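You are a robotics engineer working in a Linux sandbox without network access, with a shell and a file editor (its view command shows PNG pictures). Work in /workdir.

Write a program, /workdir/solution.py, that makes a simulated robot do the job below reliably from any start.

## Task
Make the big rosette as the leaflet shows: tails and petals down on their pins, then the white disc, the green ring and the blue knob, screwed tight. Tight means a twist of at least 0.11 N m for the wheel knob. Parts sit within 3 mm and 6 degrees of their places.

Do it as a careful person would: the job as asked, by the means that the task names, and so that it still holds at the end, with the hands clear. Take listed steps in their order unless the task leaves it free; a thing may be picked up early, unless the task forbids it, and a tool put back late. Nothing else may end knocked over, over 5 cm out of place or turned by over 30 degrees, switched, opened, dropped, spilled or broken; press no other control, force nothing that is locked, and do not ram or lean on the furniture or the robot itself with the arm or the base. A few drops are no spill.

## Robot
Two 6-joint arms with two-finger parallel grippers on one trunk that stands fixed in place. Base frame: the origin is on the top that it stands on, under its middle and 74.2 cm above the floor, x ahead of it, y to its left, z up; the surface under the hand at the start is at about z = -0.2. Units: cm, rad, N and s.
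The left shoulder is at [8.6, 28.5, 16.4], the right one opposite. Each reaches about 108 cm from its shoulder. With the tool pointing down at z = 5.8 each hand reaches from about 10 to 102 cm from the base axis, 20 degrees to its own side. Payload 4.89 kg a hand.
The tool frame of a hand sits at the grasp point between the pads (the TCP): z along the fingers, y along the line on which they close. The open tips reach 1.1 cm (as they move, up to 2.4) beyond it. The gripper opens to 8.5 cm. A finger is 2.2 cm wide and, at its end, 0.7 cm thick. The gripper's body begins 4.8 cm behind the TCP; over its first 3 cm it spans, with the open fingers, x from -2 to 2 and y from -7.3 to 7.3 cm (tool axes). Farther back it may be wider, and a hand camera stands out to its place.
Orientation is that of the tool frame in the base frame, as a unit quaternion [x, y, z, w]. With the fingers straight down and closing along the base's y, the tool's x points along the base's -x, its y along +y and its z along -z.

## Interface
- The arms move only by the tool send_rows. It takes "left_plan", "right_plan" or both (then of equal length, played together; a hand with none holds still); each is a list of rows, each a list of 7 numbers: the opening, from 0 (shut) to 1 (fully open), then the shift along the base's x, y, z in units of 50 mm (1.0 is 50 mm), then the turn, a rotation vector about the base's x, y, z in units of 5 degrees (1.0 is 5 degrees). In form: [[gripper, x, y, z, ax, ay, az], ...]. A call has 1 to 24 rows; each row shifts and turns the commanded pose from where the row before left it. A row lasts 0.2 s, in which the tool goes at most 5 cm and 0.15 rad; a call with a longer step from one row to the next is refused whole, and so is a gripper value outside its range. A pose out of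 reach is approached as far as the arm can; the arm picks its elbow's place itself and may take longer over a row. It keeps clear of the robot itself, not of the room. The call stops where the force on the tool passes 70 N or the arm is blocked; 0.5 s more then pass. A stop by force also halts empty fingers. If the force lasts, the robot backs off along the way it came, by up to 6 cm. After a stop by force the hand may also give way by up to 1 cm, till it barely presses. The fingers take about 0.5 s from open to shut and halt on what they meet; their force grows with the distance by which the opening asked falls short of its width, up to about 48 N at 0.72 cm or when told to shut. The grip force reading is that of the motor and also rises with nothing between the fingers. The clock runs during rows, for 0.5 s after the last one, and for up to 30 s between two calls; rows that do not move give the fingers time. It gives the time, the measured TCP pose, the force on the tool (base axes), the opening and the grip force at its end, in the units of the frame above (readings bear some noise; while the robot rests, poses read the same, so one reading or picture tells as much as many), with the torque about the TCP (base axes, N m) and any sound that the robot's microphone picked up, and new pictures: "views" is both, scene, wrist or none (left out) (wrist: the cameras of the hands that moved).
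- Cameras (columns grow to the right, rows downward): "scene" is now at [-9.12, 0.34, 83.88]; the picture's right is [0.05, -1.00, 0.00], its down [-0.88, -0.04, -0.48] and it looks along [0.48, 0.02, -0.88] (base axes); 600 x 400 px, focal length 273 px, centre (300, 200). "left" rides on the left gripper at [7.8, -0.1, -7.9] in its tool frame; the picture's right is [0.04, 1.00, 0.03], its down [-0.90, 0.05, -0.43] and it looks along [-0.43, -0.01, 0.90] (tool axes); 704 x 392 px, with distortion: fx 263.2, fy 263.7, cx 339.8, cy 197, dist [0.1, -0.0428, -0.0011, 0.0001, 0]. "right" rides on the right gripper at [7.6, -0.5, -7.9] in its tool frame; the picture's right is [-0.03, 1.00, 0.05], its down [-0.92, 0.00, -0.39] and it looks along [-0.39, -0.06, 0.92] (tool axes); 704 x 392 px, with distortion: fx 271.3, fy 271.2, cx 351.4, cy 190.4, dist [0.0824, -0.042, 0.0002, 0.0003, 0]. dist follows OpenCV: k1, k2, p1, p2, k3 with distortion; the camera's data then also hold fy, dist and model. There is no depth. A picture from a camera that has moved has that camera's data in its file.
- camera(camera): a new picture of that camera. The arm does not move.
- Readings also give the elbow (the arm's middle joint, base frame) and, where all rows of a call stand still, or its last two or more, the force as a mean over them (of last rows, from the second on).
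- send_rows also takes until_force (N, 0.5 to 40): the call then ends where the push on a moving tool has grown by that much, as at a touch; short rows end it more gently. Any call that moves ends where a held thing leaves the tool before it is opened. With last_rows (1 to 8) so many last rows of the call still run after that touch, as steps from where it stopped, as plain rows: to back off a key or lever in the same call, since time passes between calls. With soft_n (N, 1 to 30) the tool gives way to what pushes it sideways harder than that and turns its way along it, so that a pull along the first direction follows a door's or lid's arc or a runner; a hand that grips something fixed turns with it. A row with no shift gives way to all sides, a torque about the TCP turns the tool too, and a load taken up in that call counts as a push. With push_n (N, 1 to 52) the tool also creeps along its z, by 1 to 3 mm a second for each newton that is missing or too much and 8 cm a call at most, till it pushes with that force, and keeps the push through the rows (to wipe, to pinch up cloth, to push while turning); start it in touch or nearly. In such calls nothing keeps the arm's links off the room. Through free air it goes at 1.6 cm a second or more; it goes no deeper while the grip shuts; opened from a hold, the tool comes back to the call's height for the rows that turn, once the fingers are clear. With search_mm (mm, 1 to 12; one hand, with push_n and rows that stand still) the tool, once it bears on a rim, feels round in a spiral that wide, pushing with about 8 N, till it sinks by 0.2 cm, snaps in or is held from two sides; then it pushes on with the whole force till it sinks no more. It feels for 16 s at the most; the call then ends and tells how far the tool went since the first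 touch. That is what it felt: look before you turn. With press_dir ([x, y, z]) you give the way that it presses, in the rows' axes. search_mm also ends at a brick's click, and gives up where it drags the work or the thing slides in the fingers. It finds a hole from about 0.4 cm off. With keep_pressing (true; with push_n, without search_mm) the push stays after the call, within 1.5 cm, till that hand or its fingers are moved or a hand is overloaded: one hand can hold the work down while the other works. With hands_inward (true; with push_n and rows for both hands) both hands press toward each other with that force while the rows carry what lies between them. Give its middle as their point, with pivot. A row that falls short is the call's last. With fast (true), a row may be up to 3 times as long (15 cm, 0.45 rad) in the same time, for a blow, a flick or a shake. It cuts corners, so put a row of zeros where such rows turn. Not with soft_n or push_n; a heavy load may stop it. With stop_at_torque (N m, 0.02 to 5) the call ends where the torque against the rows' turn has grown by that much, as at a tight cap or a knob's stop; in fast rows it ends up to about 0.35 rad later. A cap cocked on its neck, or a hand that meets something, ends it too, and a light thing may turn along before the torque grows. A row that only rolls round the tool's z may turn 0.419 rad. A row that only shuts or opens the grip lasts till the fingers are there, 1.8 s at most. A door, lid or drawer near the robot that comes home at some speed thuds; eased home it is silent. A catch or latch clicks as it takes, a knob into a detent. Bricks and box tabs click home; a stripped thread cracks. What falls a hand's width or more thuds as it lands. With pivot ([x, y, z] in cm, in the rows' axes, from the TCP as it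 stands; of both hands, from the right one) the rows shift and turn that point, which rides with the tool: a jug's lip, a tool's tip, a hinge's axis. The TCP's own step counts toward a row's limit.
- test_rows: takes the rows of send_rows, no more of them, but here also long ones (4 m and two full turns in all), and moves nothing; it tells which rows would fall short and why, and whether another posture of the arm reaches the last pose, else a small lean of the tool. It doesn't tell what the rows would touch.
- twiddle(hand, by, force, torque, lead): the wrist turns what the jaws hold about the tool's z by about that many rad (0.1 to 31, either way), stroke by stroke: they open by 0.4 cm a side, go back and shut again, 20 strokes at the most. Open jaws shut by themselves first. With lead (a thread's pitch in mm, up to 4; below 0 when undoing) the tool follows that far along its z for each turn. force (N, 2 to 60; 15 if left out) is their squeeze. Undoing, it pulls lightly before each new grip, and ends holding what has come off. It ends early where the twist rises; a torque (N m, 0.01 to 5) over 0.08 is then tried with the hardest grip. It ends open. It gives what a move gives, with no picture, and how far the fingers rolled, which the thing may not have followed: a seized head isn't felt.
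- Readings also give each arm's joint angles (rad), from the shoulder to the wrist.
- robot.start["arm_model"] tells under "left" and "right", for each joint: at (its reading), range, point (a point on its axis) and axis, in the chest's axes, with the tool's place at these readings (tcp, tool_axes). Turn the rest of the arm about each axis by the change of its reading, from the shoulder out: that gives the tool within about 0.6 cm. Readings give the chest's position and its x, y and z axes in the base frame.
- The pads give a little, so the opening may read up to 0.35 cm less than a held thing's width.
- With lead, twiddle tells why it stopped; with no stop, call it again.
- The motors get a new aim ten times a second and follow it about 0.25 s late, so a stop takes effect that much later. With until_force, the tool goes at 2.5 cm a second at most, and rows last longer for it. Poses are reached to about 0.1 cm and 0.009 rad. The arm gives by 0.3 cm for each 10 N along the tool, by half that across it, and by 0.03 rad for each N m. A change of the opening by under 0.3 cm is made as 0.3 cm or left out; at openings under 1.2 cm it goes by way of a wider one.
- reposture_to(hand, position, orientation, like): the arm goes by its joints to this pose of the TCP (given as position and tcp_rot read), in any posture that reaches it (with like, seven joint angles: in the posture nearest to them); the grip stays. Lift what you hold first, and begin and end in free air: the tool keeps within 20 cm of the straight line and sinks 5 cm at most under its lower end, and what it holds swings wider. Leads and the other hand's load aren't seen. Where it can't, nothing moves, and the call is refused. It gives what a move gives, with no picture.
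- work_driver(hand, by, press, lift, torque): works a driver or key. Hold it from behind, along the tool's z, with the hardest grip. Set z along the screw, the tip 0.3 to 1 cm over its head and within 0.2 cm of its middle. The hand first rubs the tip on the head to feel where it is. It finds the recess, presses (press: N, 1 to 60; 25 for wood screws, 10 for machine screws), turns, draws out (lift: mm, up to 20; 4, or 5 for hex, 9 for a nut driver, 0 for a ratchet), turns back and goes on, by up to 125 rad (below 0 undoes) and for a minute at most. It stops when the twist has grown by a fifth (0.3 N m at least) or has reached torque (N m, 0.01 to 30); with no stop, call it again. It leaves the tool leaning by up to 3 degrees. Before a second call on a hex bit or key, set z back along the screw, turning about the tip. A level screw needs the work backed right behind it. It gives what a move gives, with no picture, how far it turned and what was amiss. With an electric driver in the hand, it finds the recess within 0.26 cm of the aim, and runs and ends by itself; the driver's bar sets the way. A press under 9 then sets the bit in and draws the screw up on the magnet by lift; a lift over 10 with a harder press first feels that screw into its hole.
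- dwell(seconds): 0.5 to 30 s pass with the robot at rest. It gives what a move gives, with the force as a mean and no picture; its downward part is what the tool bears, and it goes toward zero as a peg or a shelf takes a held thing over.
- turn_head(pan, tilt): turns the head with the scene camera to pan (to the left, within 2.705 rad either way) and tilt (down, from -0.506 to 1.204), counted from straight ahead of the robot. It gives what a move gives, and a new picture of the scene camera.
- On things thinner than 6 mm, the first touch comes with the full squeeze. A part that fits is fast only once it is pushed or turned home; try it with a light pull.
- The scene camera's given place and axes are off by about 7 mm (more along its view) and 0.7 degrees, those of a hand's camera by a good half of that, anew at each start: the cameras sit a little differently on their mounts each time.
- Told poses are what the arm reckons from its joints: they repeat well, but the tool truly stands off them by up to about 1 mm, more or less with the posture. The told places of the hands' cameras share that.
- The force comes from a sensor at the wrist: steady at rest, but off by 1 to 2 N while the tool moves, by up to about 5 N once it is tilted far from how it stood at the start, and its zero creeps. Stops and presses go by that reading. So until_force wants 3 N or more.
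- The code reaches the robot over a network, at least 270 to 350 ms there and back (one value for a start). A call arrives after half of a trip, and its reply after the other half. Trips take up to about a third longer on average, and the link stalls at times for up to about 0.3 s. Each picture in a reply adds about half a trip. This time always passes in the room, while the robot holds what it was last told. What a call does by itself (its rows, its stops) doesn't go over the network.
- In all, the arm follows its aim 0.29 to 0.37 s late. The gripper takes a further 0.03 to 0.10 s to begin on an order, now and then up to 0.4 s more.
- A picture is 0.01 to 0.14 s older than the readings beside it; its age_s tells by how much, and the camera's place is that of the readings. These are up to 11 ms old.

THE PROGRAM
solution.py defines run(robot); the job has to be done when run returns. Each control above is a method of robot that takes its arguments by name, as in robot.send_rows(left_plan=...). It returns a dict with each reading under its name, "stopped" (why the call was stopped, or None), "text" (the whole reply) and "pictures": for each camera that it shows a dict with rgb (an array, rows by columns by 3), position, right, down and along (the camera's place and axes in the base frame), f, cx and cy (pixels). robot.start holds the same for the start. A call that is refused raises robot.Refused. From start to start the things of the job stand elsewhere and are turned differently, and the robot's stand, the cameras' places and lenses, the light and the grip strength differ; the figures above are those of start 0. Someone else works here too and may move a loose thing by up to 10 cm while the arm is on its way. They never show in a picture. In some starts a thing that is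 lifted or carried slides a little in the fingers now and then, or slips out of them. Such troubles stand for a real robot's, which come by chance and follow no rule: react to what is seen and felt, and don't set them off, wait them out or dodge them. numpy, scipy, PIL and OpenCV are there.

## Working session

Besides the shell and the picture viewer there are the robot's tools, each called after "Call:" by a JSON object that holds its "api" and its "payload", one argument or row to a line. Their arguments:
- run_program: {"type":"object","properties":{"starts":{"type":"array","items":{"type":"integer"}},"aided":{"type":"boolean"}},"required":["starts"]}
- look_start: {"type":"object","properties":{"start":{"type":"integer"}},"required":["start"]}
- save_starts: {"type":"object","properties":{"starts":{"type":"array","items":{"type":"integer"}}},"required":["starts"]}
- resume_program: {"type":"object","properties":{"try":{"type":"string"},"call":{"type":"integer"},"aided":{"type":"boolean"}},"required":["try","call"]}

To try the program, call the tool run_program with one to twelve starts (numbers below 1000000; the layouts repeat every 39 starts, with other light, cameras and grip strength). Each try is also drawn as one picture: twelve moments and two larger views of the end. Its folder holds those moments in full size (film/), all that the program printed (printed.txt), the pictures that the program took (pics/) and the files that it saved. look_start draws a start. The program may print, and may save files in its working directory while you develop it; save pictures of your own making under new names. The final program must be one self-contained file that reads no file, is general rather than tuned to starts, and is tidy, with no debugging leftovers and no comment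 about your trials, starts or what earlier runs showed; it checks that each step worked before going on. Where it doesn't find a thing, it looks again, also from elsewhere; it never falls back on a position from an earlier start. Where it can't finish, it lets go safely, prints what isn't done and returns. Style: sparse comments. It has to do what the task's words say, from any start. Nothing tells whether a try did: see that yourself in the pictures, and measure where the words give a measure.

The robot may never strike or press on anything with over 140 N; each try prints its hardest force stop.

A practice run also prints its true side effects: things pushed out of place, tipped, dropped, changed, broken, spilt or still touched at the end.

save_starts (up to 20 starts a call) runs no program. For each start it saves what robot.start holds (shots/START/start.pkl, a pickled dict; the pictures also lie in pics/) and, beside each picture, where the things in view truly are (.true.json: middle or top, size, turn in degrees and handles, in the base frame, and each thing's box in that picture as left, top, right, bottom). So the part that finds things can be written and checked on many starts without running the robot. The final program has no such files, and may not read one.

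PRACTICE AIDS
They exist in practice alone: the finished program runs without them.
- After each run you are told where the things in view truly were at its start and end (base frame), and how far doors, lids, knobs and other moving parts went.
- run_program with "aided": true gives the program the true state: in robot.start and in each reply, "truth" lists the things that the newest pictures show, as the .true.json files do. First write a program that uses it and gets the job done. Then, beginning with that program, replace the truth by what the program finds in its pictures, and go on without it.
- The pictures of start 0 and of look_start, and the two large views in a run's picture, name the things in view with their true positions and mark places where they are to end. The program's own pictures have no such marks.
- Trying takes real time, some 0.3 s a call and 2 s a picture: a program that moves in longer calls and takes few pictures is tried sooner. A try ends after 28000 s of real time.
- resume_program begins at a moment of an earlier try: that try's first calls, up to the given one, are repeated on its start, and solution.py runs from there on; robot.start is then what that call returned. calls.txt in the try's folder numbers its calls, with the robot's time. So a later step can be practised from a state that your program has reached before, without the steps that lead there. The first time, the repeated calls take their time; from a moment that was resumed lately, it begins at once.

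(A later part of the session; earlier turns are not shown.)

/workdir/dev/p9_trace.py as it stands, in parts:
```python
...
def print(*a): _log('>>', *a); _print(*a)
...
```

```bash
cd /workdir && sed -n 1,700p solution.py
```

```text
"""Makes the big rosette. Parts are found, gripped and seated by fitting their outlines to hand camera pictures."""
import copy
import itertools
from collections import namedtuple

import cv2
import numpy as np
from numpy.linalg import inv, norm
from scipy.ndimage import gaussian_filter1d
from scipy.spatial.distance import cdist
from scipy.spatial.transform import Rotation

DEG = np.pi / 180


# Poses are 4x4 matrices, lengths are in cm.

def pose_of(position, axes):
    pose = np.eye(4)
    pose[:3, :3], pose[:3, 3] = axes, position
    return pose


def shift(x=0.0, y=0.0, z=0.0):
    return pose_of([x, y, z], np.eye(3))


def turn(x=0.0, y=0.0, z=0.0):
    return pose_of(0, Rotation.from_rotvec([x, y, z]).as_matrix())


def nudge(step):
    return pose_of(step[:3], Rotation.from_rotvec(step[3:6]).as_matrix())


def step_between(a, b):
    """Shift and rotation vector, in the outer axes, that lead from pose a to pose b."""
    return np.r_[b[:3, 3] - a[:3, 3], Rotation.from_matrix(b[:3, :3] @ a[:3, :3].T).as_rotvec()]


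def stepped(pose, step):
    return pose_of(pose[:3, 3] + step[:3], nudge(step)[:3, :3] @ pose[:3, :3])


def carry(pose, points):
    return np.asarray(points) @ pose[:3, :3].T + pose[:3, 3]


def heading(pose):
    return np.arctan2(pose[1, 0], pose[0, 0])


def tilt(pose):
    return np.arccos(np.clip(abs(pose[2, 2]), 0, 1))


def level(pose):
    return shift(*pose[:3, 3]) @ turn(z=heading(pose))


def apart(a, b):
    return norm(a[:2, 3] - b[:2, 3])


def lifted(points, z):
    return np.c_[points, np.broadcast_to(z, len(points))]


# A shape is a list of upright prisms, each with samples of its outline. Those with corners are solid.
# blue_side is -1 where an outline is bluer inside, 1 where it is bluer outside, and 0 where it may be either.

Prism = namedtuple("Prism", "points normals low high weight corners blue_side", defaults=[0])
BEVEL = 0.06


def disk(radius, low, high, count, at=(0, 0), blue_side=0):
    angles = (np.arange(count) + 0.5) * 2 * np.pi / count
    normals = np.c_[np.cos(angles), np.sin(angles)]
    points = radius * normals + at
    return Prism(points, normals, low, high, 1.0, points if high > low else None, blue_side)


def slab(corners, counts, low, high):
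    corners = np.array(corners, float)
    points, normals = [], []
    for a, b, count in zip(corners, np.roll(corners, -1, 0), counts):
        points += [a + (b - a) * (i + 1) / (count + 1) for i in range(count)]
        normals += [(b - a)[::-1] * [1, -1] / norm(b - a)] * count
    return Prism(np.array(points), np.array(normals), low, high, 1.0, corners)


def brass_tips(points, height):
    return Prism(np.array(points), np.zeros((len(points), 2)), height, height, 1.3, None)


def moved(shape, pose, scale=1.0, weight=1.0):
    axes, at, z = pose[:2, :2].T, pose[:2, 3], pose[2, 3]
    return [Prism(scale * p.points @ axes + at, p.normals @ axes, scale * p.low + z, scale * p.high + z,
                  p.weight * weight, None if p.corners is None else scale * p.corners @ axes + at, p.blue_side)
            for p in shape]


# The kit's proportions; its size is measured at each start. Tails and petals point along their x, holes behind.
HOLES = {"tail": [(-4.5, 0), (-1.5, 0)], "petal": [(-2.4, 0), (-0.8, 0)],
         "disc": [(0, 0)], "ring": [(0, 0)], "knob": [(0, 0)]}
SEATS = {"tail": [shift(7.7 - 0.4 * abs(k), 2.9 * k, 0.8) @ turn(z=14 * DEG * k) @ shift(4.5) for k in (-1, 0, 1)],
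         "petal": [turn(z=60 * DEG * k) @ shift(5.3, 0, 1.6) for k in range(6)],
         "disc": [shift(z=2.4)], "ring": [shift(z=3.0)], "knob": [shift(z=4.0)]}
PINS = {kind: np.vstack([carry(seat, lifted(HOLES[kind], 0))[:, :2] for seat in SEATS[kind]])
        for kind in ("tail", "petal")}
PETAL_SIDE = [(-3.5, 0.59), (-1.3, 1.89), (0.3, 2.34), (1.5, 2.24), (2.5, 1.68), (3.2, 0.9)]
SHAPES = {
    "backing": [disk(6.2, 0, 1.6, 90),
                slab([(5.5, -3.82), (12.6, -4.86), (13.5, -4), (13.5, 4), (12.6, 4.86), (5.5, 3.82)],
                     [14, 0, 16, 0, 14, 0], 0, 0.8),
                disk(0.355, 1.6, 4.93, 16), brass_tips(PINS["petal"], 2.36)]
               + [disk(0.235, 0.8, 1.45, 8, pin) for pin in PINS["tail"]],
    "tail": [slab([(-5.5, -1.19), (5.5, -1.19), (4.1, 0), (5.5, 1.19), (-5.5, 1.19)], [16, 4, 4, 16, 6], 0, 0.8)]
            + [disk(0.272, 0.8, 0.8, 10, hole) for hole in HOLES["tail"]],
    "petal": [slab([(x, -y) for x, y in PETAL_SIDE] + [(3.53, 0)] + PETAL_SIDE[::-1],
                   [6, 4, 3, 3, 2, 2, 2, 2, 3, 3, 4, 6, 3], 0, 0.8)]
             + [disk(0.272, 0.8, 0.8, 10, hole) for hole in HOLES["petal"]],
    "disc": [disk(4.99, 0, 0.6, 64), disk(1.49, 0.6, 1.6, 24), disk(0.42, 1.6, 1.6, 14)],
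    "ring": [disk(2.895, 0, 0.95, 48), disk(1.548, 0.95, 0.95, 30)],
    "knob": [disk(1.895, 0, 1.4, 36, blue_side=-1), disk(1.515, 1.4, 1.4, 30, blue_side=1)],
}
ROUND = ("disc", "ring", "knob")

# The leaflet's border and printed grid, and where its view from above shows the three tails.
LEAFLET = [slab([(left, low), (right, low), (right, high), (left, high)], counts, 0, 0)
           for left, right, low, high, counts in ((-21, 21, 0.45, 30.45, (14, 10, 10, 10)),
                                                  (-20.05, 20.05, 1.25, 14.35, (10, 5, 14, 5)),
                                                  (-10.05, 10.05, 1.25, 27.45, (0, 12, 6, 10)),
                                                  (0, 20.05, 1.25, 27.45, (0, 0, 0, 12)))]
DRAWN_TAILS = [np.linspace((15.08 + 1.5 * k, 4.0, 0), (15.08 + 1.85 * k, 2.6, 0), 6) for k in (-1, 0, 1)]


def tip_reach(width):
    """How far the finger tips stand beyond the TCP at this opening."""
    return np.sqrt(5.715 ** 2 - (width / 2 - 0.53) ** 2) - 3.29


def finger_solids(tool, width):
    tip, half = tip_reach(width), width / 2
    blocks = [[(1.1, half, half + 0.8, tip), (1.1, half, half + 1.6, tip - 3.8)],
              [(1.4, half, half + 2.2, tip - 3.6), (2.0, min(half, 1.0), half + 3.6, -4.8)]]
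    return [carry(tool, [(sx * x, side * y, z) for x, y0, y1, z in block for sx in (-1, 1) for y in (y0, y1)])
            for block in blocks for side in (-1, 1)]


def solid(prism, pose):
    return carry(pose, np.r_[lifted(prism.corners, prism.low), lifted(prism.corners, prism.high)])


def solids(shape, pose):
    return [solid(prism, pose) for prism in shape if prism.corners is not None]


def contrast(slope, colour, brightness):
    """Edge strength that counts a change of hue in full and a mere shadow little."""
    hue = (np.cross(slope, colour) ** 2).sum(-1) / brightness ** 2
    return np.sqrt(hue + 0.04 * (slope ** 2).sum(-1)) / brightness


def told_pose(picture):
    axes = np.c_[picture["right"], picture["down"], picture["along"]]
    return pose_of(picture["position"], Rotation.from_matrix(axes).as_matrix())


class View:
    """A hand camera's picture. The mount's error is an array shared by all views of that camera."""

    def __init__(self, picture, mount, mount_error, width):
        self.rgb = np.asarray(picture["rgb"], np.float32)
        self.focal = np.array([picture["f"], picture.get("fy", picture["f"])])
        self.centre = np.array([picture["cx"], picture["cy"]]) - 0.5
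        self.dist = picture.get("dist", np.zeros(5))
        self.told, self.mount_error = told_pose(picture), mount_error
        self.tool = self.told @ inv(mount)
        self.screens = finger_solids(self.tool, width)
        rows, columns = self.rgb.shape[:2]
        spots = np.mgrid[60:columns - 60:30, 20:rows * 2 // 3:20].reshape(2, -1).T
        self.grain = np.median(self.profiles(spots, np.tile([0.6, 0.8], (len(spots), 1)), 4)[1])

    @property
    def pose(self):
        return self.told @ nudge(self.mount_error)

    def seen_from(self, frame):
        view = copy.copy(self)
        view.told, view.screens = inv(frame) @ self.told, [carry(inv(frame), body) for body in self.screens]
        return view

    def hiding(self, bodies):
        view = copy.copy(self)
        view.screens = [*self.screens, *bodies]
        return view

    def project(self, points, camera=None):
        local = carry(inv(self.pose if camera is None else camera), points)
        depth = np.maximum(local[..., 2], 0.5)
        x, y = local[..., 0] / depth, local[..., 1] / depth
        r2 = np.minimum(x * x + y * y, 2.5)
        k1, k2, p1, p2, k3 = self.dist
        gain = 1 + r2 * (k1 + r2 * (k2 + r2 * k3))
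        bent = [x * gain + 2 * p1 * x * y + p2 * (r2 + 2 * x * x), y * gain + p1 * (r2 + 2 * y * y) + 2 * p2 * x * y]
        return np.stack(bent, -1) * self.focal + self.centre

    def colours(self, pixels, image=None):
        pixels = pixels.astype(np.float32)
        return cv2.remap(self.rgb if image is None else image, pixels[..., 0], pixels[..., 1], cv2.INTER_CUBIC,
                         borderMode=cv2.BORDER_REPLICATE)

    def covers(self, body, pixels, margin):
        hull = cv2.convexHull(self.project(body).astype(np.float32))[:, 0]
        outward = (np.roll(hull, -1, 0) - hull)[:, ::-1] * [1, -1]
        outward /= norm(outward, axis=1, keepdims=True) + 1e-9
        return (pixels @ outward.T - (hull * outward).sum(1)).max(-1) < margin

    def shows(self, pixels):
        seen = ((pixels > 4) & (pixels < np.array(self.rgb.shape[1::-1]) - 5)).all(-1)
        seen &= norm((pixels - self.centre) / self.focal, axis=-1) < 1.4
        for body in self.screens:
            seen &= ~self.covers(body, pixels, 4)
        return seen

    def profiles(self, pixels, normals, reach):
        """Offsets along the normals, the edge strength there, and how the colour turns toward blue."""
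        offsets = np.arange(-reach - 2, reach + 2.1, 0.5)
        line = pixels[:, None] + offsets[:, None] * normals[:, None]
        along = (normals[:, ::-1] * [1, -1])[:, None]
        raw = sum(self.colours(line + k * along) for k in (-1, 0, 1)) / 3
        colour = gaussian_filter1d(raw, 1.6, axis=1, mode="nearest")
        slope = 2 * gaussian_filter1d(raw, 1.6, axis=1, order=1, mode="nearest")
        strength = contrast(slope, colour, norm(colour, axis=2).mean(1, keepdims=True) + 30)
        return offsets, strength, slope / (colour + 15) @ [-1, -1, 2]

    def edges(self, pixels, normals, reach, blue_sides):
        """How far along each normal the likeliest edge lies; nan where there is none."""
        offsets, strength, bluing = self.profiles(pixels, normals, reach + 1)
        before, here, after = strength[:, 3:-5], strength[:, 4:-4], strength[:, 5:-3]
        peaks = np.where((here > before) & (here >= after) & (here > max(2.6 * self.grain, 0.004)), here, 0)
        peaks *= bluing[:, 4:-4] * blue_sides[:, None] >= 0
        best = np.arange(len(pixels)), (peaks * np.exp(-0.5 * (offsets[4:-4] / reach) ** 2)).argmax(1)
        fine = 0.25 * (before - after)[best] / np.minimum((before - 2 * here + after)[best], -1e-9)
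        return np.where(peaks[best] > 0, offsets[4:-4][best[1]] + fine, np.nan)

    def brass(self, pixels, reach):
        """Offsets to the spots that are yellower than the orange around them; nan where there is none."""
        grid = np.mgrid[-10:10.1:0.5, -10:10.1:0.5].T
        radius = norm(grid, axis=-1)
        offsets = np.full(pixels.shape, np.nan)
        for i, pixel in enumerate(pixels):
            patch = self.colours(pixel + grid)
            red, green, _ = np.median(patch[radius > 8], 0) + 1
            yellow = cv2.GaussianBlur(patch[..., 1] - patch[..., 0] * green / red, (0, 0), 1.5)
            noise = np.median(abs(yellow[radius > 8]))
            yellow *= radius < reach + 4
            if yellow.max() > max(5, 6 * noise) and red > 1.25 * green:
                mass = np.clip(yellow / yellow.max(), 0.35, 0.75) - 0.35
                offsets[i] = np.tensordot(mass, grid, 2) / mass.sum()
        return offsets

    def edge_map(self, corner, cells, cell, z):
        """Strength and direction of the edges on a grid (x by y) at height z, and which cells are in sight."""
        grid = np.indices(cells).transpose(1, 2, 0) * cell + corner
        pixels = self.project(np.dstack([grid, np.full(cells, z)]))
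        blur = max(0.5, 0.4 * cell * self.focal[0] / (self.pose[2, 3] - z))
        colour = self.colours(pixels, cv2.GaussianBlur(self.rgb, (0, 0), blur))
        dx, dy = cv2.Sobel(colour, -1, 0, 1) / 8, cv2.Sobel(colour, -1, 1, 0) / 8
        brightness = cv2.blur(norm(colour, axis=2), (5, 5)) + 30
        xx, yy, rising, falling = (contrast(d, colour, brightness) ** 2 for d in (dx, dy, dx + dy, dx - dy))
        return np.sqrt(xx + yy), np.arctan2((rising - falling) / 2, xx - yy) / 2, self.shows(pixels)


def outline(view, shape, pose):
    """Points, normals, weights and blue sides of the outline that the view should show, in the shape's frame."""
    eye = carry(inv(pose), view.pose[:3, 3])
    owner = np.concatenate([[i] * len(p.points) for i, p in enumerate(shape)])
    flat, normals = np.vstack([p.points for p in shape]), np.vstack([p.normals for p in shape])
    low, high, weights, blue_sides = np.array([(p.low, p.high, p.weight, p.blue_side) for p in shape])[owner].T
    facing = ((eye[:2] - flat) * normals).sum(1)
    z = np.where(facing > 0, low, high)
    slant = np.arctan2(facing, eye[2] - z)
    bevel = np.c_[normals * (np.cos(slant) - 1)[:, None], np.sign(slant) - np.sin(slant)]
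    points = lifted(flat, z) + BEVEL * (high > low)[:, None] * bevel
    # A wall's foot is easily confused with its upper edge.
    weights = weights * np.where((high - low) * slant > 0.05, 0.4, 1)
    pixels = view.project(carry(pose, points))
    seen = view.shows(pixels)
    for i, prism in enumerate(shape):
        if prism.corners is not None:
            seen &= ~(view.covers(solid(prism, pose), pixels, 3) & (z < prism.high - 0.01) & (owner != i))
    return points[seen], normals[seen], weights[seen], blue_sides[seen]


Matches = namedtuple("Matches", "points normals targets weights share")


def match(view, shape, pose, reach):
    """Pairs the outline with the picture's edges; share tells how much of it lies right on one."""
    points, normals, weights, blue_sides = outline(view, shape, pose)
    if len(points) < 12:
        return Matches(np.zeros((0, 3)), np.zeros((0, 2)), np.zeros(0), np.zeros(0), 0.0)
    pixels = view.project(carry(pose, points))
    along = view.project(carry(pose, points + 0.01 * lifted(normals[:, ::-1] * [-1, 1], 0))) - pixels
    across = along[:, ::-1] * [-1, 1] / (norm(along, axis=1, keepdims=True) + 1e-12)
    offsets = view.edges(pixels, across, reach, blue_sides)
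    lines, tips = np.flatnonzero(normals.any(1)), np.flatnonzero(~normals.any(1))
    order = np.r_[lines, np.repeat(tips, 2)]
    offsets = np.r_[offsets[lines], view.brass(pixels[tips], min(reach, 4)).ravel()]
    across = np.r_[across[lines], np.tile(np.eye(2), (len(tips), 1))]
    found = np.isfinite(offsets)
    share = np.average(abs(offsets) < 1.2, weights=weights[order])
    targets = (pixels[order] * across).sum(1) + offsets
    return Matches(points[order][found], across[found], targets[found], weights[order][found], share)
< truncated lines 317-408 >
... + 1
    responses = {}
    for height in set(samples[:, 3]):
        strength, direction, seen = view.edge_map(corner - pad * cell, (nx + 2 * pad, ny + 2 * pad), cell, z + height)
        sure = strength ** 2 / (strength ** 2 + 0.015 ** 2)
        maps = [np.where(seen, sure * np.cos(direction - k * np.pi / bins) ** 8, 0.2) for k in range(bins)]
        responses[height] = [cv2.blur(cv2.dilate(m.astype(np.float32), np.ones((3, 3))), (2, 2)) for m in maps]
    best, best_angle = np.zeros((nx, ny), np.float32), np.zeros((nx, ny))
    for angle in np.linspace(0, 2 * np.pi, 1 if is_round else int(2.4 * extent / cell), endpoint=False):
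        cells = np.rint(samples[:, :2] @ turn(z=angle)[:2, :2].T / cell).astype(int) + pad
        kinds = np.rint((samples[:, 2] + angle) * bins / np.pi).astype(int) % bins
        score = np.zeros((nx, ny), np.float32)
        for (i, j), k, height in zip(cells, kinds, samples[:, 3]):
            score += responses[height][k][i:i + nx, j:j + ny]
        best_angle[score > best] = angle
        best = np.maximum(best, score)
    window = np.ones((2 * int(1.2 / cell) + 1,) * 2)
    peaks = np.argwhere((best == cv2.dilate(best, window)) & (best > 0.3 * len(samples)))
    peaks = sorted(map(tuple, peaks), key=lambda peak: -best[peak])[:count]
    return [shift(*(corner + cell * np.array(peak)), z) @ turn(z=best_angle[peak]) for peak in peaks]


def find_leaflet(view, table):
    """The pose of the leaflet's face: x along its foot, y up the page, z toward the reader."""
    fits = []
    for x, angle in itertools.product(range(44, 65, 3), range(-105, -74, 6)):
        face = shift(x, view.tool[1, 3], table) @ turn(z=angle * DEG) @ turn(x=60 * DEG)
        fits += [fit([view], LEAFLET, face @ guess, (3, 3, 3, 0.01, 0.1, 0.1), (12, 7, 4, 2))
                 for guess in scan(view.seen_from(face), LEAFLET, 0, ((-24, -2), (24, 2)), True, 1, 0.4)]
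    return best_of(fits)


def paint(view, points):
    """The colour at these points; the paler samples are left out, as they may be glare."""
    pixels = view.project(points)
    samples = view.colours(pixels[None])[0][view.shows(pixels)]
    samples = np.log(np.maximum(samples, 0) + 8) if len(samples) else np.zeros((1, 3))
    return np.median(samples[np.argsort(np.ptp(samples, axis=1))[len(samples) // 3:]], 0)


def likeness(colour, name):
    """Positive where the colour is the named one."""
    red, green, blue = colour
    return {"blue": blue - max(red, green),
            "green": min(green - red - 0.25, green - blue),
            "orange": min(red - green - 0.2, red - blue - 0.55),
            "white": min(0.5 - abs(red - blue), 0.24 - abs(red - green))}[name]


class Clutter:
    """The strong edges that a view shows around a place, but for specks (area in cm2)."""

    def __init__(self, view, centre, extent, z, faint=0.018, speck=0.0):
        self.cell = 0.15 if view.pose[2, 3] - z < 30 else 0.2
        self.corner = centre - extent
        strength, _, self.seen = view.edge_map(self.corner, (int(2 * extent / self.cell),) * 2, self.cell, z)
        inner = cv2.erode(self.seen.astype(np.uint8), np.ones((3, 3))) > 0
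        strength = cv2.blur(strength * inner, (3, 3))
        busy = strength > max(faint, 2.2 * np.median(np.r_[0, strength[inner]]))
        labels = cv2.connectedComponents(busy.astype(np.uint8))[1]
        calm = ~busy | (np.bincount(labels.ravel())[labels] * self.cell ** 2 < speck)
        self.distance = np.minimum(cv2.distanceTransform(calm.astype(np.uint8), cv2.DIST_L2, 5) * self.cell, 10)

    def clearance(self, points, unseen):
        cells = np.rint((points[..., :2] - self.corner) / self.cell).astype(int).clip(0, len(self.seen) - 1)
        cells = cells[..., 0], cells[..., 1]
        return np.minimum(self.distance[cells], np.where(self.seen[cells], 10, unseen))


FULL_OPENING = 8.5
SLOW = 1.5
ROW_UNITS = np.array([5.0] * 3 + [5 * DEG] * 3)
FINEST_STEP = np.array([0.1] * 3 + [0.5 * DEG] * 3)
# Corners of the finger tips, the gripper's body, the camera and the wrist, in the tool frame.
HAND = np.array([(x, side * y, z) for xs, y, z in (((-1.1, 1.1), 4, 2.4), ((-2, 2), 6.5, -4.8), ((10.5,), 3, -7),
                                                  ((-5, 5), 5, -14), ((-6, 6), 6, -24))
                 for x in xs for side in (-1, 1)])


def overhead(x, y, z, pitch=0):
    return shift(x, y, z) @ turn(y=(180 + pitch) * DEG)


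class Setback(Exception):
    """A step did not work out."""


class Arm:
    def __init__(self, robot, side):
        self.robot, self.side = robot, side
        model = robot.start["arm_model"][side]
        joints = np.array(model["point"])
        self.base = joints[0] + robot.start["chest position"]
        self.offset = (joints[5] - joints[0]) @ model["axis"][1]
        self.upper, self.lower = norm(np.cross(joints[3:5] - joints[2:4], model["axis"][1]), axis=1)
        self.outer = np.sign(self.base[1])
        self.waypoint, self.parking = overhead(38, 35 * self.outer, 21), overhead(44, 54 * self.outer, 19)
        self.opening, self.squeezing = 1.0, False
        self.note(robot.start)
        self.mount = inv(self.pose) @ told_pose(robot.start["pictures"][side])
        self.mount_error = np.zeros(6)

    def note(self, reply):
        position, rotation, self.width, self.moment = (reply[f"{self.side}_{name}"]
                                                       for name in ("position", "tcp_rot", "grip_width", "moment"))
        self.pose = pose_of(position, Rotation.from_quat(rotation).as_matrix())
        self.reply = reply
        return reply

    @property
    def holds(self):
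        return self.squeezing and self.width > self.opening * FULL_OPENING + 0.45

    def wrist(self, pose):
        """The way from the shoulder to the wrist, and the wrist's first two axes, at this pose of the tool."""
        wrist = carry(pose, (0, 0, -24.2)) - self.base
        swing = np.arctan2(wrist[1], wrist[0]) - np.arcsin(np.clip(self.offset / norm(wrist[:2]), -1, 1))
        across = np.array([-np.sin(swing), np.cos(swing), 0])
        inward = np.cross(across, pose[:3, 2])
        inward /= norm(inward)
        return wrist + 10 * inward - self.offset * across, across, inward

    def posture(self, pose):
        """The distance from shoulder to wrist and the roll of the last joint."""
        way, _, inward = self.wrist(pose)
        return norm(way), np.arctan2(inward @ pose[:3, 1], inward @ pose[:3, 0])

    def forearm(self, pose):
        way, across, _ = self.wrist(pose)
        cosine = (self.upper ** 2 + way @ way - self.lower ** 2) / (2 * self.upper * norm(way))
        elbow = carry(turn(*-np.arccos(np.clip(cosine, -1, 1)) * across), self.upper * way / norm(way))
        return self.base + [elbow, way]

    def leaves_free(self, pose):
        """Whether the other hand can work at this pose while this one is parked."""
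        return self.outer * (self.parking - pose)[1, 3] > 28

    def reaches(self, pose):
        span, roll = self.posture(pose)
        return 15.7 < span < 79 and abs(roll) < 2.94

    def between(self, start, end, share):
        """A pose on the way that bends round the arm's base and never rolls through the wrist's end stop."""
        position, along = ((1 - share) * start + share * end)[:3, [3, 2]].T
        length, angle = norm(step_between(start, end).reshape(2, 3), axis=1)
        bulge = 2 * max(0, length + 15 * angle - 9)
        first, last = (norm(pose[:2, 3] - self.base[:2]) for pose in (start, end))
        least = min(27, first + bulge * share, last + bulge * (1 - share))
        outward = position[:2] - self.base[:2]
        position[:2] = self.base[:2] + outward * max(1, least / norm(outward))
        along = along / norm(along)
        across = np.cross([1, 0, 0], along) / norm(along[1:])
        pose = pose_of(position, np.c_[np.cross(across, along), across, along])
        roll = (1 - share) * self.posture(start)[1] + share * self.posture(end)[1]
        return pose @ turn(z=self.posture(pose)[1] - roll)

    def steps(self, poses, pace):
        steps = []
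        for start, end in zip([self.pose, *poses], poses):
            for count in itertools.count(1):
                way = [self.between(start, end, share) for share in np.linspace(0, 1, count + 1)]
                leg = np.array([step_between(a, b) for a, b in zip(way, way[1:])])
                if norm(leg[:, :3], axis=1).max() <= pace and norm(leg[:, 3:], axis=1).max() <= 0.145:
                    break
            steps += [*leg, np.zeros(6)]
        return steps

    def plan(self, steps):
        return {self.side + "_plan": [[self.opening, *(step / ROW_UNITS).tolist()] for step in steps]}

    def can_go(self, *poses):
        steps = np.array(self.steps(poses, 4))
        merged = [group.sum(0) for group in np.array_split(steps, min(len(steps), 24))]
        return not any("short" in key for key in self.robot.test_rows(**self.plan(merged)))

    def send(self, steps, views="none", **options):
        for first in range(0, len(steps), 24):
            reply = self.note(self.robot.send_rows(**self.plan(steps[first:first + 24]), **options,
                                                   views=views if first + 24 >= len(steps) else "none"))
            if reply["stopped"]:
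                break
        return reply

    def go(self, *poses, pace=3.5, views="none"):
        """pace is in cm for each row. Slow moves are those near things: a touch ends them."""
        for way in poses, poses[-1:]:
            reply = self.send(self.steps(way, pace), views, **({"until_force": 10} if pace <= SLOW else {}))
            distance, angle = norm(step_between(self.pose, poses[-1]).reshape(2, 3), axis=1)
            if reply["stopped"]:
                break
            if distance < 1 and angle < 0.1:
                return reply
        raise Setback(f"the {self.side} arm is held up")

    def look(self, *poses, pace=3.5):
        reply = self.go(*poses, pace=pace, views="wrist") if poses else self.robot.camera(camera=self.side)
        return View(reply["pictures"][self.side], self.mount, self.mount_error, self.width)

    def settle(self, goal, points):
        """The arm moves in whole steps: takes those that bring the points (tool frame) right over their goal."""
        def miss(step):
            return (carry(goal, points) - carry(stepped(self.pose, step * FINEST_STEP), points))[:, :2]

        def cost(step):
            return norm(miss(step), axis=1).max() + 0.008 * norm(step[3:] - wanted) ** 2 + 0.02 * step.any()

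        for _ in range(3):
            wanted = (step_between(self.pose, goal) / FINEST_STEP)[3:]
            choices = [np.r_[0, 0, 0, np.rint(wanted) + trim] for trim in itertools.product((0, -1, 1), repeat=3)]
            for step in choices:
                step[:2] = np.rint(miss(step).mean(0) / FINEST_STEP[:2])
            step = min([np.zeros(6), *choices], key=cost)
            if not step.any():
                return
            self.send([step * FINEST_STEP, np.zeros(6)])

    def feel(self, way, force, pace):
        """Goes this way slowly, and tells whether a touch ended it."""
        count = int(norm(way) / pace) + 1
        return bool(self.send([np.r_[way, 0, 0, 0] / count] * count, until_force=force)["stopped"])

    def twist(self, centre, angle, torque):
        """Turns clockwise about the vertical through the centre, bearing down a little. Tells whether it stuck."""
        count = int(angle / 0.09) + 1
        return bool(self.send([np.array([0, 0, -0.1, 0, 0, -angle]) / count] * count, stop_at_torque=torque,
                              pivot=(centre - self.pose[:3, 3]).tolist())["stopped"])

    def wring(self):
        """Turns clockwise a little and tells the torque at rest. The reading chatters, so several count."""
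        self.send([np.array([0, 0, 0, 0, 0, -2 * DEG])] * 3 + [np.zeros(6)] * 2)
        return np.mean([self.note(self.robot.dwell(seconds=0.5))[self.side + "_moment"][2] for _ in range(6)])

    def grip(self, width, squeezing=False):
        self.opening, self.squeezing = float(np.clip(width / FULL_OPENING, 0, 1)), squeezing
        self.send([np.zeros(6)] * 3)

    def squeeze(self, width):
        """Grips a thing of this width with full force. Fingers that miss it do not shut, as they would press down."""
        self.grip(width - 1.3, True)
        if abs(self.width - width) > 0.4:
            raise Setback("the fingers have missed")

    def take(self, goal, width):
        self.go(goal @ shift(z=-1.8), pace=SLOW)
        self.settle(goal @ shift(z=-1.8), [(0, 0, 2)])
        self.feel(goal[:3, 3] - self.pose[:3, 3], 4, 0.2)
        if self.pose[2, 3] > goal[2, 3] + 0.3:
            raise Setback("something is in the way of the fingers")
        self.squeeze(width)

    def raised(self, height):
        """The pose drawn back along the fingers to this height."""
        return self.pose @ shift(z=max(0, height - self.pose[2, 3]) / self.pose[2, 2])


Step = namedtuple("Step", "colour kind seat")

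# grips: where on the part the finger tips may go (x, y, turn in degrees) and how wide it is there;
# height: of the finger tips over its underside; travel: from the top of the pins down to the seat;
# gap: how far over the seat it may be when it is let go; lean: how far the hand may lean there, in degrees.
Handling = namedtuple("Handling", "grips height travel gap lean")
HANDLING = {"tail": Handling([(x, 0, 0, 2.38) for x in (1.2, 0.5, 2.2, 3.0, -1.4, -2.8, -4.2)], 0.15, 0.75, 0.35, 24),
            "petal": Handling([(0.7, 0, 0, 4.68), (0.1, -0.17, 30, 4.98), (0.1, 0.17, -30, 4.98), (0, 0, 90, 7.03)],
                              0.15, 0.75, 0.35, 24),
            "disc": Handling([(0, 0, 0, 2.98)], 0.8, 2.6, 0.35, 24),
            "ring": Handling([(0, 0, 0, 5.79)], 0.25, 1.0, 0.35, 18),
            "knob": Handling([(0, 0, 0, 3.79)], 0.4, 1.0, 1.15, 0)}
# tool: its pose in the part's frame; direct: whether the part can be seated from this grasp.
Grasp = namedtuple("Grasp", "tool width direct")
FINGER_GAP = 0.45
CARRY_HEIGHT = 6.3
EASY_REACH = 39
ROOM_LEFT_OF_LEAFLET = 65
STROKE = 1.75
SNUG, TIGHT = 0.15, 0.22
TRIES = 16


def leaning(tips, width, lean):
    """The tool's pose with the finger tips at this place. A positive lean (degrees) raises the camera."""
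    return tips @ shift(z=1.1 * abs(np.sin(lean * DEG))) @ turn(y=lean * DEG) @ overhead(0, 0, tip_reach(width))


def finger_prints(width):
    """Points under the two finger tips, in the tool frame, as they go round a thing of this width."""
    return np.array([(x, side * (width / 2 + FINGER_GAP + y), tip_reach(width))
                     for x in (-1.1, -0.4, 0.4, 1.1) for y in (0.4, 0.8) for side in (-1, 1)])


class Job:
    def __init__(self, robot):
        self.robot = robot
        self.left, self.right = self.arms = Arm(robot, "left"), Arm(robot, "right")
```

```bash
cd /workdir && cmp solution.py runs/043_start31/solution.py && echo same; python3 -c "
from PIL import Image
import glob
for s in (29,31):
    print(Image.open(f'runs/043_start{s}/film.png').size, Image.open(sorted(glob.glob(f'runs/043_start{s}/film/*.png'))[-1]).size)
for s in range(29,39):
    p=sorted(glob.glob(f'runs/043_start{s}/pics/*.png')); print(s,len(p),[x.split('/')[-1] for x in p[:9]],[x.split('/')[-1] for x in p[-3:]])
"
```

```text
same
(1280, 1000) (640, 400)
(1280, 1000) (640, 400)
29 123 ['000_left.png', '000_right.png', '000_scene.png', '005_left.png', '009_right.png', '012_right.png', '014_right.png', '017_right.png', '019_right.png'] ['359_left.png', '361_left.png', '525_left.png']
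30 123 ['000_left.png', '000_right.png', '000_scene.png', '005_left.png', '009_right.png', '012_right.png', '014_right.png', '017_right.png', '019_right.png'] ['350_left.png', '352_left.png', '525_left.png']
31 133 ['000_left.png', '000_right.png', '000_scene.png', '005_left.png', '008_right.png', '011_right.png', '013_right.png', '016_right.png', '018_right.png'] ['395_left.png', '397_left.png', '575_left.png']
32 128 ['000_left.png', '000_right.png', '000_scene.png', '005_left.png', '009_right.png', '012_right.png', '014_right.png', '017_right.png', '019_right.png'] ['360_left.png', '362_left.png', '523_left.png']
33 127 ['000_left.png', '000_right.png', '000_scene.png', '005_left.png', '008_right.png', '011_right.png', '013_right.png', '016_right.png', '018_right.png'] ['355_left.png', '358_left.png', '497_left.png']
34 135 ['000_left.png', '000_right.png', '000_scene.png', '005_left.png', '009_right.png', '012_right.png', '014_right.png', '017_right.png', '019_right.png'] ['377_left.png', '379_left.png', '546_left.png']
35 125 ['000_left.png', '000_right.png', '000_scene.png', '005_left.png', '008_right.png', '011_right.png', '013_right.png', '016_right.png', '018_right.png'] ['359_left.png', '361_left.png', '539_left.png']
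36 121 ['000_left.png', '000_right.png', '000_scene.png', '007_left.png', '010_right.png', '013_right.png', '015_right.png', '018_right.png', '020_right.png'] ['351_left.png', '353_left.png', '511_left.png']
37 117 ['000_left.png', '000_right.png', '000_scene.png', '005_left.png', '008_right.png', '011_right.png', '013_right.png', '016_right.png', '018_right.png'] ['335_left.png', '337_left.png', '518_left.png']
38 127 ['000_left.png', '000_right.png', '000_scene.png', '005_left.png', '008_right.png', '011_right.png', '013_right.png', '016_right.png', '018_right.png'] ['353_left.png', '355_left.png', '521_left.png']
```

```bash
cd /workdir && sed -n 700,1010p solution.py
```

```text
        self.left, self.right = self.arms = Arm(robot, "left"), Arm(robot, "right")
        self.arm = self.left
        self.size = 0.96
        self.backing = shift(z=-0.5)
        self.leaflet, self.middle = None, None
        self.survey = None
        self.steps, self.done = [], []
        self.held, self.grip = None, None
        self.left_at = {}
        self.failed_picks = []
        self.shaken, self.tight = False, False

    # What is known of the work

    @property
    def other(self):
        return self.right if self.arm is self.left else self.left

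    @property
    def table(self):
        return self.backing[2, 3]

    def shape(self, kind):
        return moved(SHAPES[kind], np.eye(4), self.size)

    def width(self, kind):
        return HANDLING[kind].grips[0][3] * self.size

    def seat(self, step):
        seat = SEATS[step.kind][step.seat]
        return pose_of(self.size * seat[:3, 3], seat[:3, :3])

    def assembly(self):
        """The backing and what is on it. Seated parts have some play, so their edges count less."""
        parts = [moved(SHAPES[step.kind], self.seat(step), self.size, 0.25) for step in self.done]
        return sum(parts, self.shape("backing"))

    def missing(self):
        return [step for step in self.steps if step not in self.done]

    def due(self):
        missing = self.missing()
        return [step for step in missing if step.kind == missing[0].kind]

    def is_near_work(self, point):
        return norm(point - carry(self.backing, (4, 0, 0))) < 17

    def past_load(self, view):
        return view.hiding(solids(self.shape(self.held.kind), view.tool @ self.grip)) if self.held else view

    def is_in_use(self, step, pose):
        offsets = [inv(self.backing @ self.seat(other)) @ pose
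                   for other in self.done if other.kind == step.kind and other != step]
        return any(norm(offset[:2, 3]) < 1 and abs(heading(offset)) < 12 * DEG for offset in offsets)

    def before_leaflet(self, points, margin):
        x, y, z = carry(inv(self.leaflet), points).T
        return np.all((z > margin) | (abs(x) > 21 + margin) | (y > 30.5 + margin))

    def clear_of_wall(self, tool):
        points = np.r_[self.arm.forearm(tool), carry(tool, HAND)]
        return carry(inv(self.leaflet), points)[:, 0].min() > 6 - ROOM_LEFT_OF_LEAFLET

    def allows(self, tool):
        return (tilt(tool) < 50 * DEG and abs(tool[2, 1]) < 0.55 and self.arm.reaches(tool)
                and self.before_leaflet(carry(tool, HAND), 0.5) and self.clear_of_wall(tool))

    def colour_match(self, view, step, pose):
        body = self.shape(step.kind)[0]
        return likeness(paint(view, carry(pose, lifted(body.points - 0.2 * body.normals, body.high))), step.colour)

    # Looking

    def use(self, arm):
        """Makes this the working arm and swings the other one out of its way."""
        self.arm = arm
        if apart(self.other.pose, self.other.parking) > 2:
            self.other.go(self.other.raised(10), self.other.waypoint, self.other.parking)

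    def arms_from(self, first):
        return sorted(self.arms, key=lambda arm: arm is not first)

    def lookouts(self, arm, middle_first):
        self.use(arm)
        places = [(33, 30, 32, 5), (33, 0, 32, 5)][::-1 if middle_first else 1]
        for x, y, z, pitch in places + [(33, 18, 26, 28), (36, 22, 30, -12), (33, 42, 26, 20)]:
            self.survey = arm.look(arm.raised(10), overhead(x, self.middle + arm.outer * y, z, pitch))
            yield self.survey

    def look_over(self, pose, height):
        """A view with the camera nearly straight above the pose."""
        outward = pose[:2, 3] + (5, 0) - self.arm.base[:2]
        x, y = self.arm.base[:2] + outward * max(1, 27 / norm(outward))
        tool = overhead(x, y, height, np.clip(2 * (27 - norm(outward)), 0, 25))
        while not self.before_leaflet(carry(tool, HAND), 2):
            tool = shift(-1) @ tool
        while tool[1, 3] > self.middle + 30 and not self.clear_of_wall(tool):
            tool = shift(y=-1) @ tool
        return self.arm.look(self.arm.raised(10), tool)

    def read_leaflet(self, attempt):
        self.use(self.left)
        view = self.arm.look(overhead(36, (7, -6, 22)[attempt % 3], 30 - attempt // 3, -25))
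        face, share = find_leaflet(view, self.table)
        colours = [paint(view, carry(face, points)) for points in DRAWN_TAILS]
        match_of = {order: [likeness(colour, name) for colour, name in zip(colours, order)]
                    for order in itertools.permutations(("orange", "white", "green"))}
        order = max(match_of, key=lambda order: sum(match_of[order]))
        if share < 0.6 or min(match_of[order]) < -0.15:
            raise Setback("the leaflet cannot be read")
        self.leaflet, self.middle = face, carry(level(face), (3, -25, 0))[1]
        for pose in self.left.waypoint, self.left.parking:
            pose[1, 3] = min(pose[1, 3], self.middle + ROOM_LEFT_OF_LEAFLET - 18)
        self.steps = [*(Step(order[seat], "tail", seat) for seat in (1, 0, 2)),
                      *(Step("orange", "petal", seat) for seat in (1, 2, 3, 4, 5, 0)),
                      Step("white", "disc", 0), Step("green", "ring", 0), Step("blue", "knob", 0)]

    def spot_backing(self, view):
        view, shape, y = self.past_load(view), self.assembly(), view.tool[1, 3]
        guesses = scan(view, shape, self.table, ((12, y - 30), (58, y + 30)), False, 4, 0.3)
        found = best_of(fit([view], shape, guess, LYING) for guess in guesses if self.before_leaflet(guess[:3, 3], 0))
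        return level(found.pose) if found.share > 0.55 else None

    def find_backing(self):
        for arm in self.arms_from(self.arm):
            for view in self.lookouts(arm, True):
                pose = self.spot_backing(view)
                if pose is not None:
                    return pose
        raise Setback("the backing is not in sight")

    def track_backing(self, view):
        """Updates the backing's pose from a close view. If it has been moved, finds it anew and returns False."""
        found = fit_or_search([self.past_load(view)], self.assembly(), self.backing, (0.3, 0.3, 0.03, 0, 0, 0.03),
                              (0.4, 0.4, 0.03, 0, 0, 0.05))
        if found.share > 0.5:
            stayed = apart(found.pose, self.backing) < 0.5
            self.backing = found.pose
            return stayed
        pose = self.spot_backing(self.look_over(self.backing, 21))
        if pose is None and self.held:
            raise Setback("the backing has been moved")
        pose = self.find_backing() if pose is None else pose
        pose[2, 3] = self.table
        self.backing = fit([self.past_load(self.look_over(pose, 15))], self.assembly(), pose, ON_TABLE).pose
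        return False

    def calibrate(self, arm, attempt):
        """Measures the kit and this hand's camera mount by looking at the backing from all round."""
        self.use(arm)
        pose = self.find_backing()
        self.use(arm)
        centre = shift(*pose[:2, 3], self.table)
        roll = arm.posture(centre @ overhead(0, 0, 9))[1]
        places = [(-110, 4, 0, 9, 0), (0, 2, -4, 9, 0), (0, 0, 0, 9, -20), (0, 5, 0, 9, 25), (0, 2, 4, 9, 0),
                  (110, 4, 0, 9, 0), (110, 4, 0, 17, 0)]
        tools = [centre @ turn(z=angle * DEG - roll) @ overhead(x, y, z + attempt // 2, pitch)
                 for angle, x, y, z, pitch in places]
        views = [arm.look(tool) for tool in tools if self.allows(tool) and arm.can_go(tool)]
        if len(views) < 4:
            raise Setback("there is no room to look at the backing")
        arm.mount_error[:] = 0
        found, size = calibrate(views, self.shape("backing"), pose, 0.03)
        if found.share < 0.6:
            arm.mount_error[:] = 0
            raise Setback("the views of the backing do not agree")
        self.backing, self.size = found.pose, self.size * size

    def shape_at(self, kind, pose):
        """On a seat, the holes of tails and petals are left out, as the pins in them have stronger edges."""
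        seats = [self.backing @ self.seat(step) for step in self.steps if step.kind == kind and kind in PINS]
        return self.shape(kind)[:1] if any(apart(pose, seat) < 0.5 for seat in seats) else self.shape(kind)

    def locate(self, views, kind, guess):
        return fit_or_search(views, self.shape_at(kind, guess), guess, LYING, TILTED, floor=self.table - 0.7)

    def sightings(self, view, step, area, heights, spread):
        """Where in the area the view may show such a loose part, the likeliest first."""
        shape, scored = self.shape(step.kind), []
        for height in heights:
            for guess in scan(view, shape, self.table + height, area, step.kind in ROUND, 40 // len(heights)):
                if self.before_leaflet(guess[:3, 3], 0):
                    found = fit([view], shape, guess, spread, (3, 2, 2))
                    colour = self.colour_match(view, step, found.pose)
                    if found.share > 0.45 and colour > -0.12 and not self.is_in_use(step, found.pose):
                        scored.append((found.share + min(colour, 0.2), found))
        fits = [found for _, found in sorted(scored, key=lambda entry: -entry[0])]
        return [one for i, one in enumerate(fits) if all(apart(one.pose, other.pose) > 1 for other in fits[:i])][:3]

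    def guesses(self, step):
        """Searches where the part left the fingers, if it did, and then the whole table."""
        last = self.left_at.get(step)
        for aside in () if last is None else (0, 6):
            view = self.look_over(shift(y=aside) @ last, 19)
            sightings = self.sightings(view, step, (last[:2, 3] - 7, last[:2, 3] + 7), (0.3, 1.3, 2.3, 3.3), TILTED)
            yield from sorted((found.pose for found in sightings), key=lambda pose: apart(pose, last) > 4)
        for arm in self.arms_from(self.right if step.kind == "petal" else self.left):
            doubtful = []
            for view in self.lookouts(arm, last is not None):
                y = view.tool[1, 3]
                sightings = self.sightings(view, step, ((5, y - 32), (66, y + 32)), [0.9], LYING)
                yield from (found.pose for found in sightings if found.share > 0.8)
                doubtful += [found for found in sightings if found.share <= 0.8]
            yield from (found.pose for found in sorted(doubtful, key=lambda found: -found.share))

    def find(self, step):
        for guess in self.guesses(step):
            if self.other.leaves_free(guess):
                view = self.look_over(guess, 14)
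                pose, share = self.locate([view], step.kind, guess)
                if share > 0.72 and self.colour_match(view, step, pose) > 0:
                    if apart(pose, self.backing) < 13:
                        self.track_backing(view.hiding(solids(self.shape(step.kind), pose)))
                    if not self.is_in_use(step, pose):
                        return pose, view
        raise Setback(f"the {step.colour} {step.kind} is not in sight")

    def gap(self, step, pose):
        """How far the holes of a part at this pose stand over its seat."""
        holes = self.size * lifted(HOLES[step.kind], 0)
        return carry(inv(self.backing @ self.seat(step)) @ pose, holes)[:, 2].max()

    def is_seated(self, step, view):
        seat = self.backing @ self.seat(step)
        rise, spread = (0.6, LYING) if step.kind == "knob" else (0, SEATED)
        pose, share = fit_or_search([view], self.shape_at(step.kind, seat), seat @ shift(z=rise), spread, TILTED,
                                    floor=seat[2, 3] - 0.35)
        return (share > 0.65 and apart(pose, seat) < 0.35 and self.gap(step, pose) < HANDLING[step.kind].gap
                and tilt(pose) < 12 * DEG and (step.kind in ROUND or abs(heading(inv(seat) @ pose)) < 6 * DEG))

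    def inspect(self, loose):
        """Takes tails and petals that have come off their pins off the list of what is done."""
        for kind, middle in ("tail", 11), ("petal", 0):
            steps = [step for step in self.done if step.kind == kind]
            if not steps:
                continue
            view = self.look_over(self.backing @ shift(middle), 17).hiding(loose)
            if not self.track_backing(view):
                raise Setback("the backing has been moved")
            over = [prism for prism in self.assembly() if prism.low > self.seat(steps[0])[2, 3] + 0.5]
            view = view.hiding(solids(over, self.backing))
            for step in steps:
                seat = self.backing @ self.seat(step)
                if len(outline(view, self.shape_at(kind, seat), seat)[0]) >= 16 and not self.is_seated(step, view):
                    self.done.remove(step)
                    self.left_at[step] = seat

    # Handling

    def way_to_room(self, view):
        """How the backing has to be shifted for the finished rosette to clear the things around it."""
        view = view.hiding(solids(self.shape("backing"), self.backing))
        clutter = Clutter(view, self.backing[:2, 3], 27, self.table + 1.2, 0.024, 4)
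        parts = [moved(SHAPES[step.kind], self.backing @ self.seat(step), self.size)[0] for step in self.steps]
        edge = np.vstack([np.r_[part.points, part.corners] for part in parts])
        needed = np.where(norm(edge - self.backing[:2, 3], axis=1) > 10, 0.9, 0.3)
        ways = np.mgrid[-8:8.1:0.5, -8:8.1:0.5].reshape(2, -1).T
        spare = (clutter.clearance(edge + ways[:, None], 10) - needed).min(1)
        if spare[len(ways) // 2] >= 0 or spare.max() < 0:
            return np.zeros(2)
        return ways[np.argmax(np.minimum(spare, 0.7) - 0.15 * norm(ways, axis=1) - 2 * (spare < 0))]

    def make_room(self, attempt):
        """Slides the backing by its stud where that is needed. After a few setbacks, the work goes on without."""
        arm = self.arm
        for _ in range(attempt, 6):
            arm.opening = 1.0
            x, y, _ = carry(self.backing, (4, 0, 0))
            view = arm.look(arm.raised(10), overhead(np.clip(x, 26, 38), y, 30, 5))
            if not self.track_backing(view):
                continue
            way = self.way_to_room(view)
            if not way.any():
                return
            arm.opening = 2.5 / FULL_OPENING
            if self.track_backing(arm.look(overhead(*self.backing[:2, 3], self.table + 9.5))):
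                arm.go(overhead(*self.backing[:2, 3], self.table + 7.8))
                if arm.feel((0, 0, -2.3), 5, 0.2):
                    raise Setback("the stud cannot be taken")
                arm.squeeze(0.7)
                start = arm.pose
                arm.feel((*way, 0.1), 12, 0.25)
                self.backing = shift(*(arm.pose - start)[:2, 3]) @ self.backing
                self.track_backing(self.let_go())

    def grasps(self, kind):
        """All grasps with their costs. The best are upright, with the camera over the holes."""
        handling = HANDLING[kind]
        turns = [(0, angle) for angle in range(0, 360, 10)] if kind in ROUND else [(0, 0), (3, 180)]
        for rank, (x, y, angle, width) in enumerate(np.array(handling.grips) * [self.size, self.size, 1, self.size]):
            for (cost, turned), lean in itertools.product(turns, range(-30, 49, 6)):
                tool = leaning(shift(x, y, handling.height) @ turn(z=(angle + turned) * DEG), width, lean)
                direct = x >= 0 and angle == 0 and abs(lean) <= handling.lean
                yield cost + 0.5 * rank + (lean / 12) ** 2, Grasp(tool, width, direct)

    def seating_pose(self, step, grip):
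        """The tool's pose with the part on its seat. For round parts, the camera is on the arm's own side."""
        seat = self.backing @ self.seat(step)
        if step.kind in ROUND:
            seat = seat @ turn(z=self.arm.outer * np.pi / 2 - heading(seat @ inv(grip)))
        return seat @ inv(grip)

    def clutter_around(self, step, pose, view):
        return Clutter(view.hiding(solids(self.shape(step.kind), pose)), pose[:2, 3], 10, pose[2, 3] + 0.7)

    def choose_grasp(self, step, pose, view):
        clutter = self.clutter_around(step, pose, view)
        rims = carry(self.backing, np.vstack([lifted(prism.points, prism.high) for prism in self.assembly()]))
        choices = []
        for cost, grasp in self.grasps(step.kind):
            pick = pose @ grasp.tool
```

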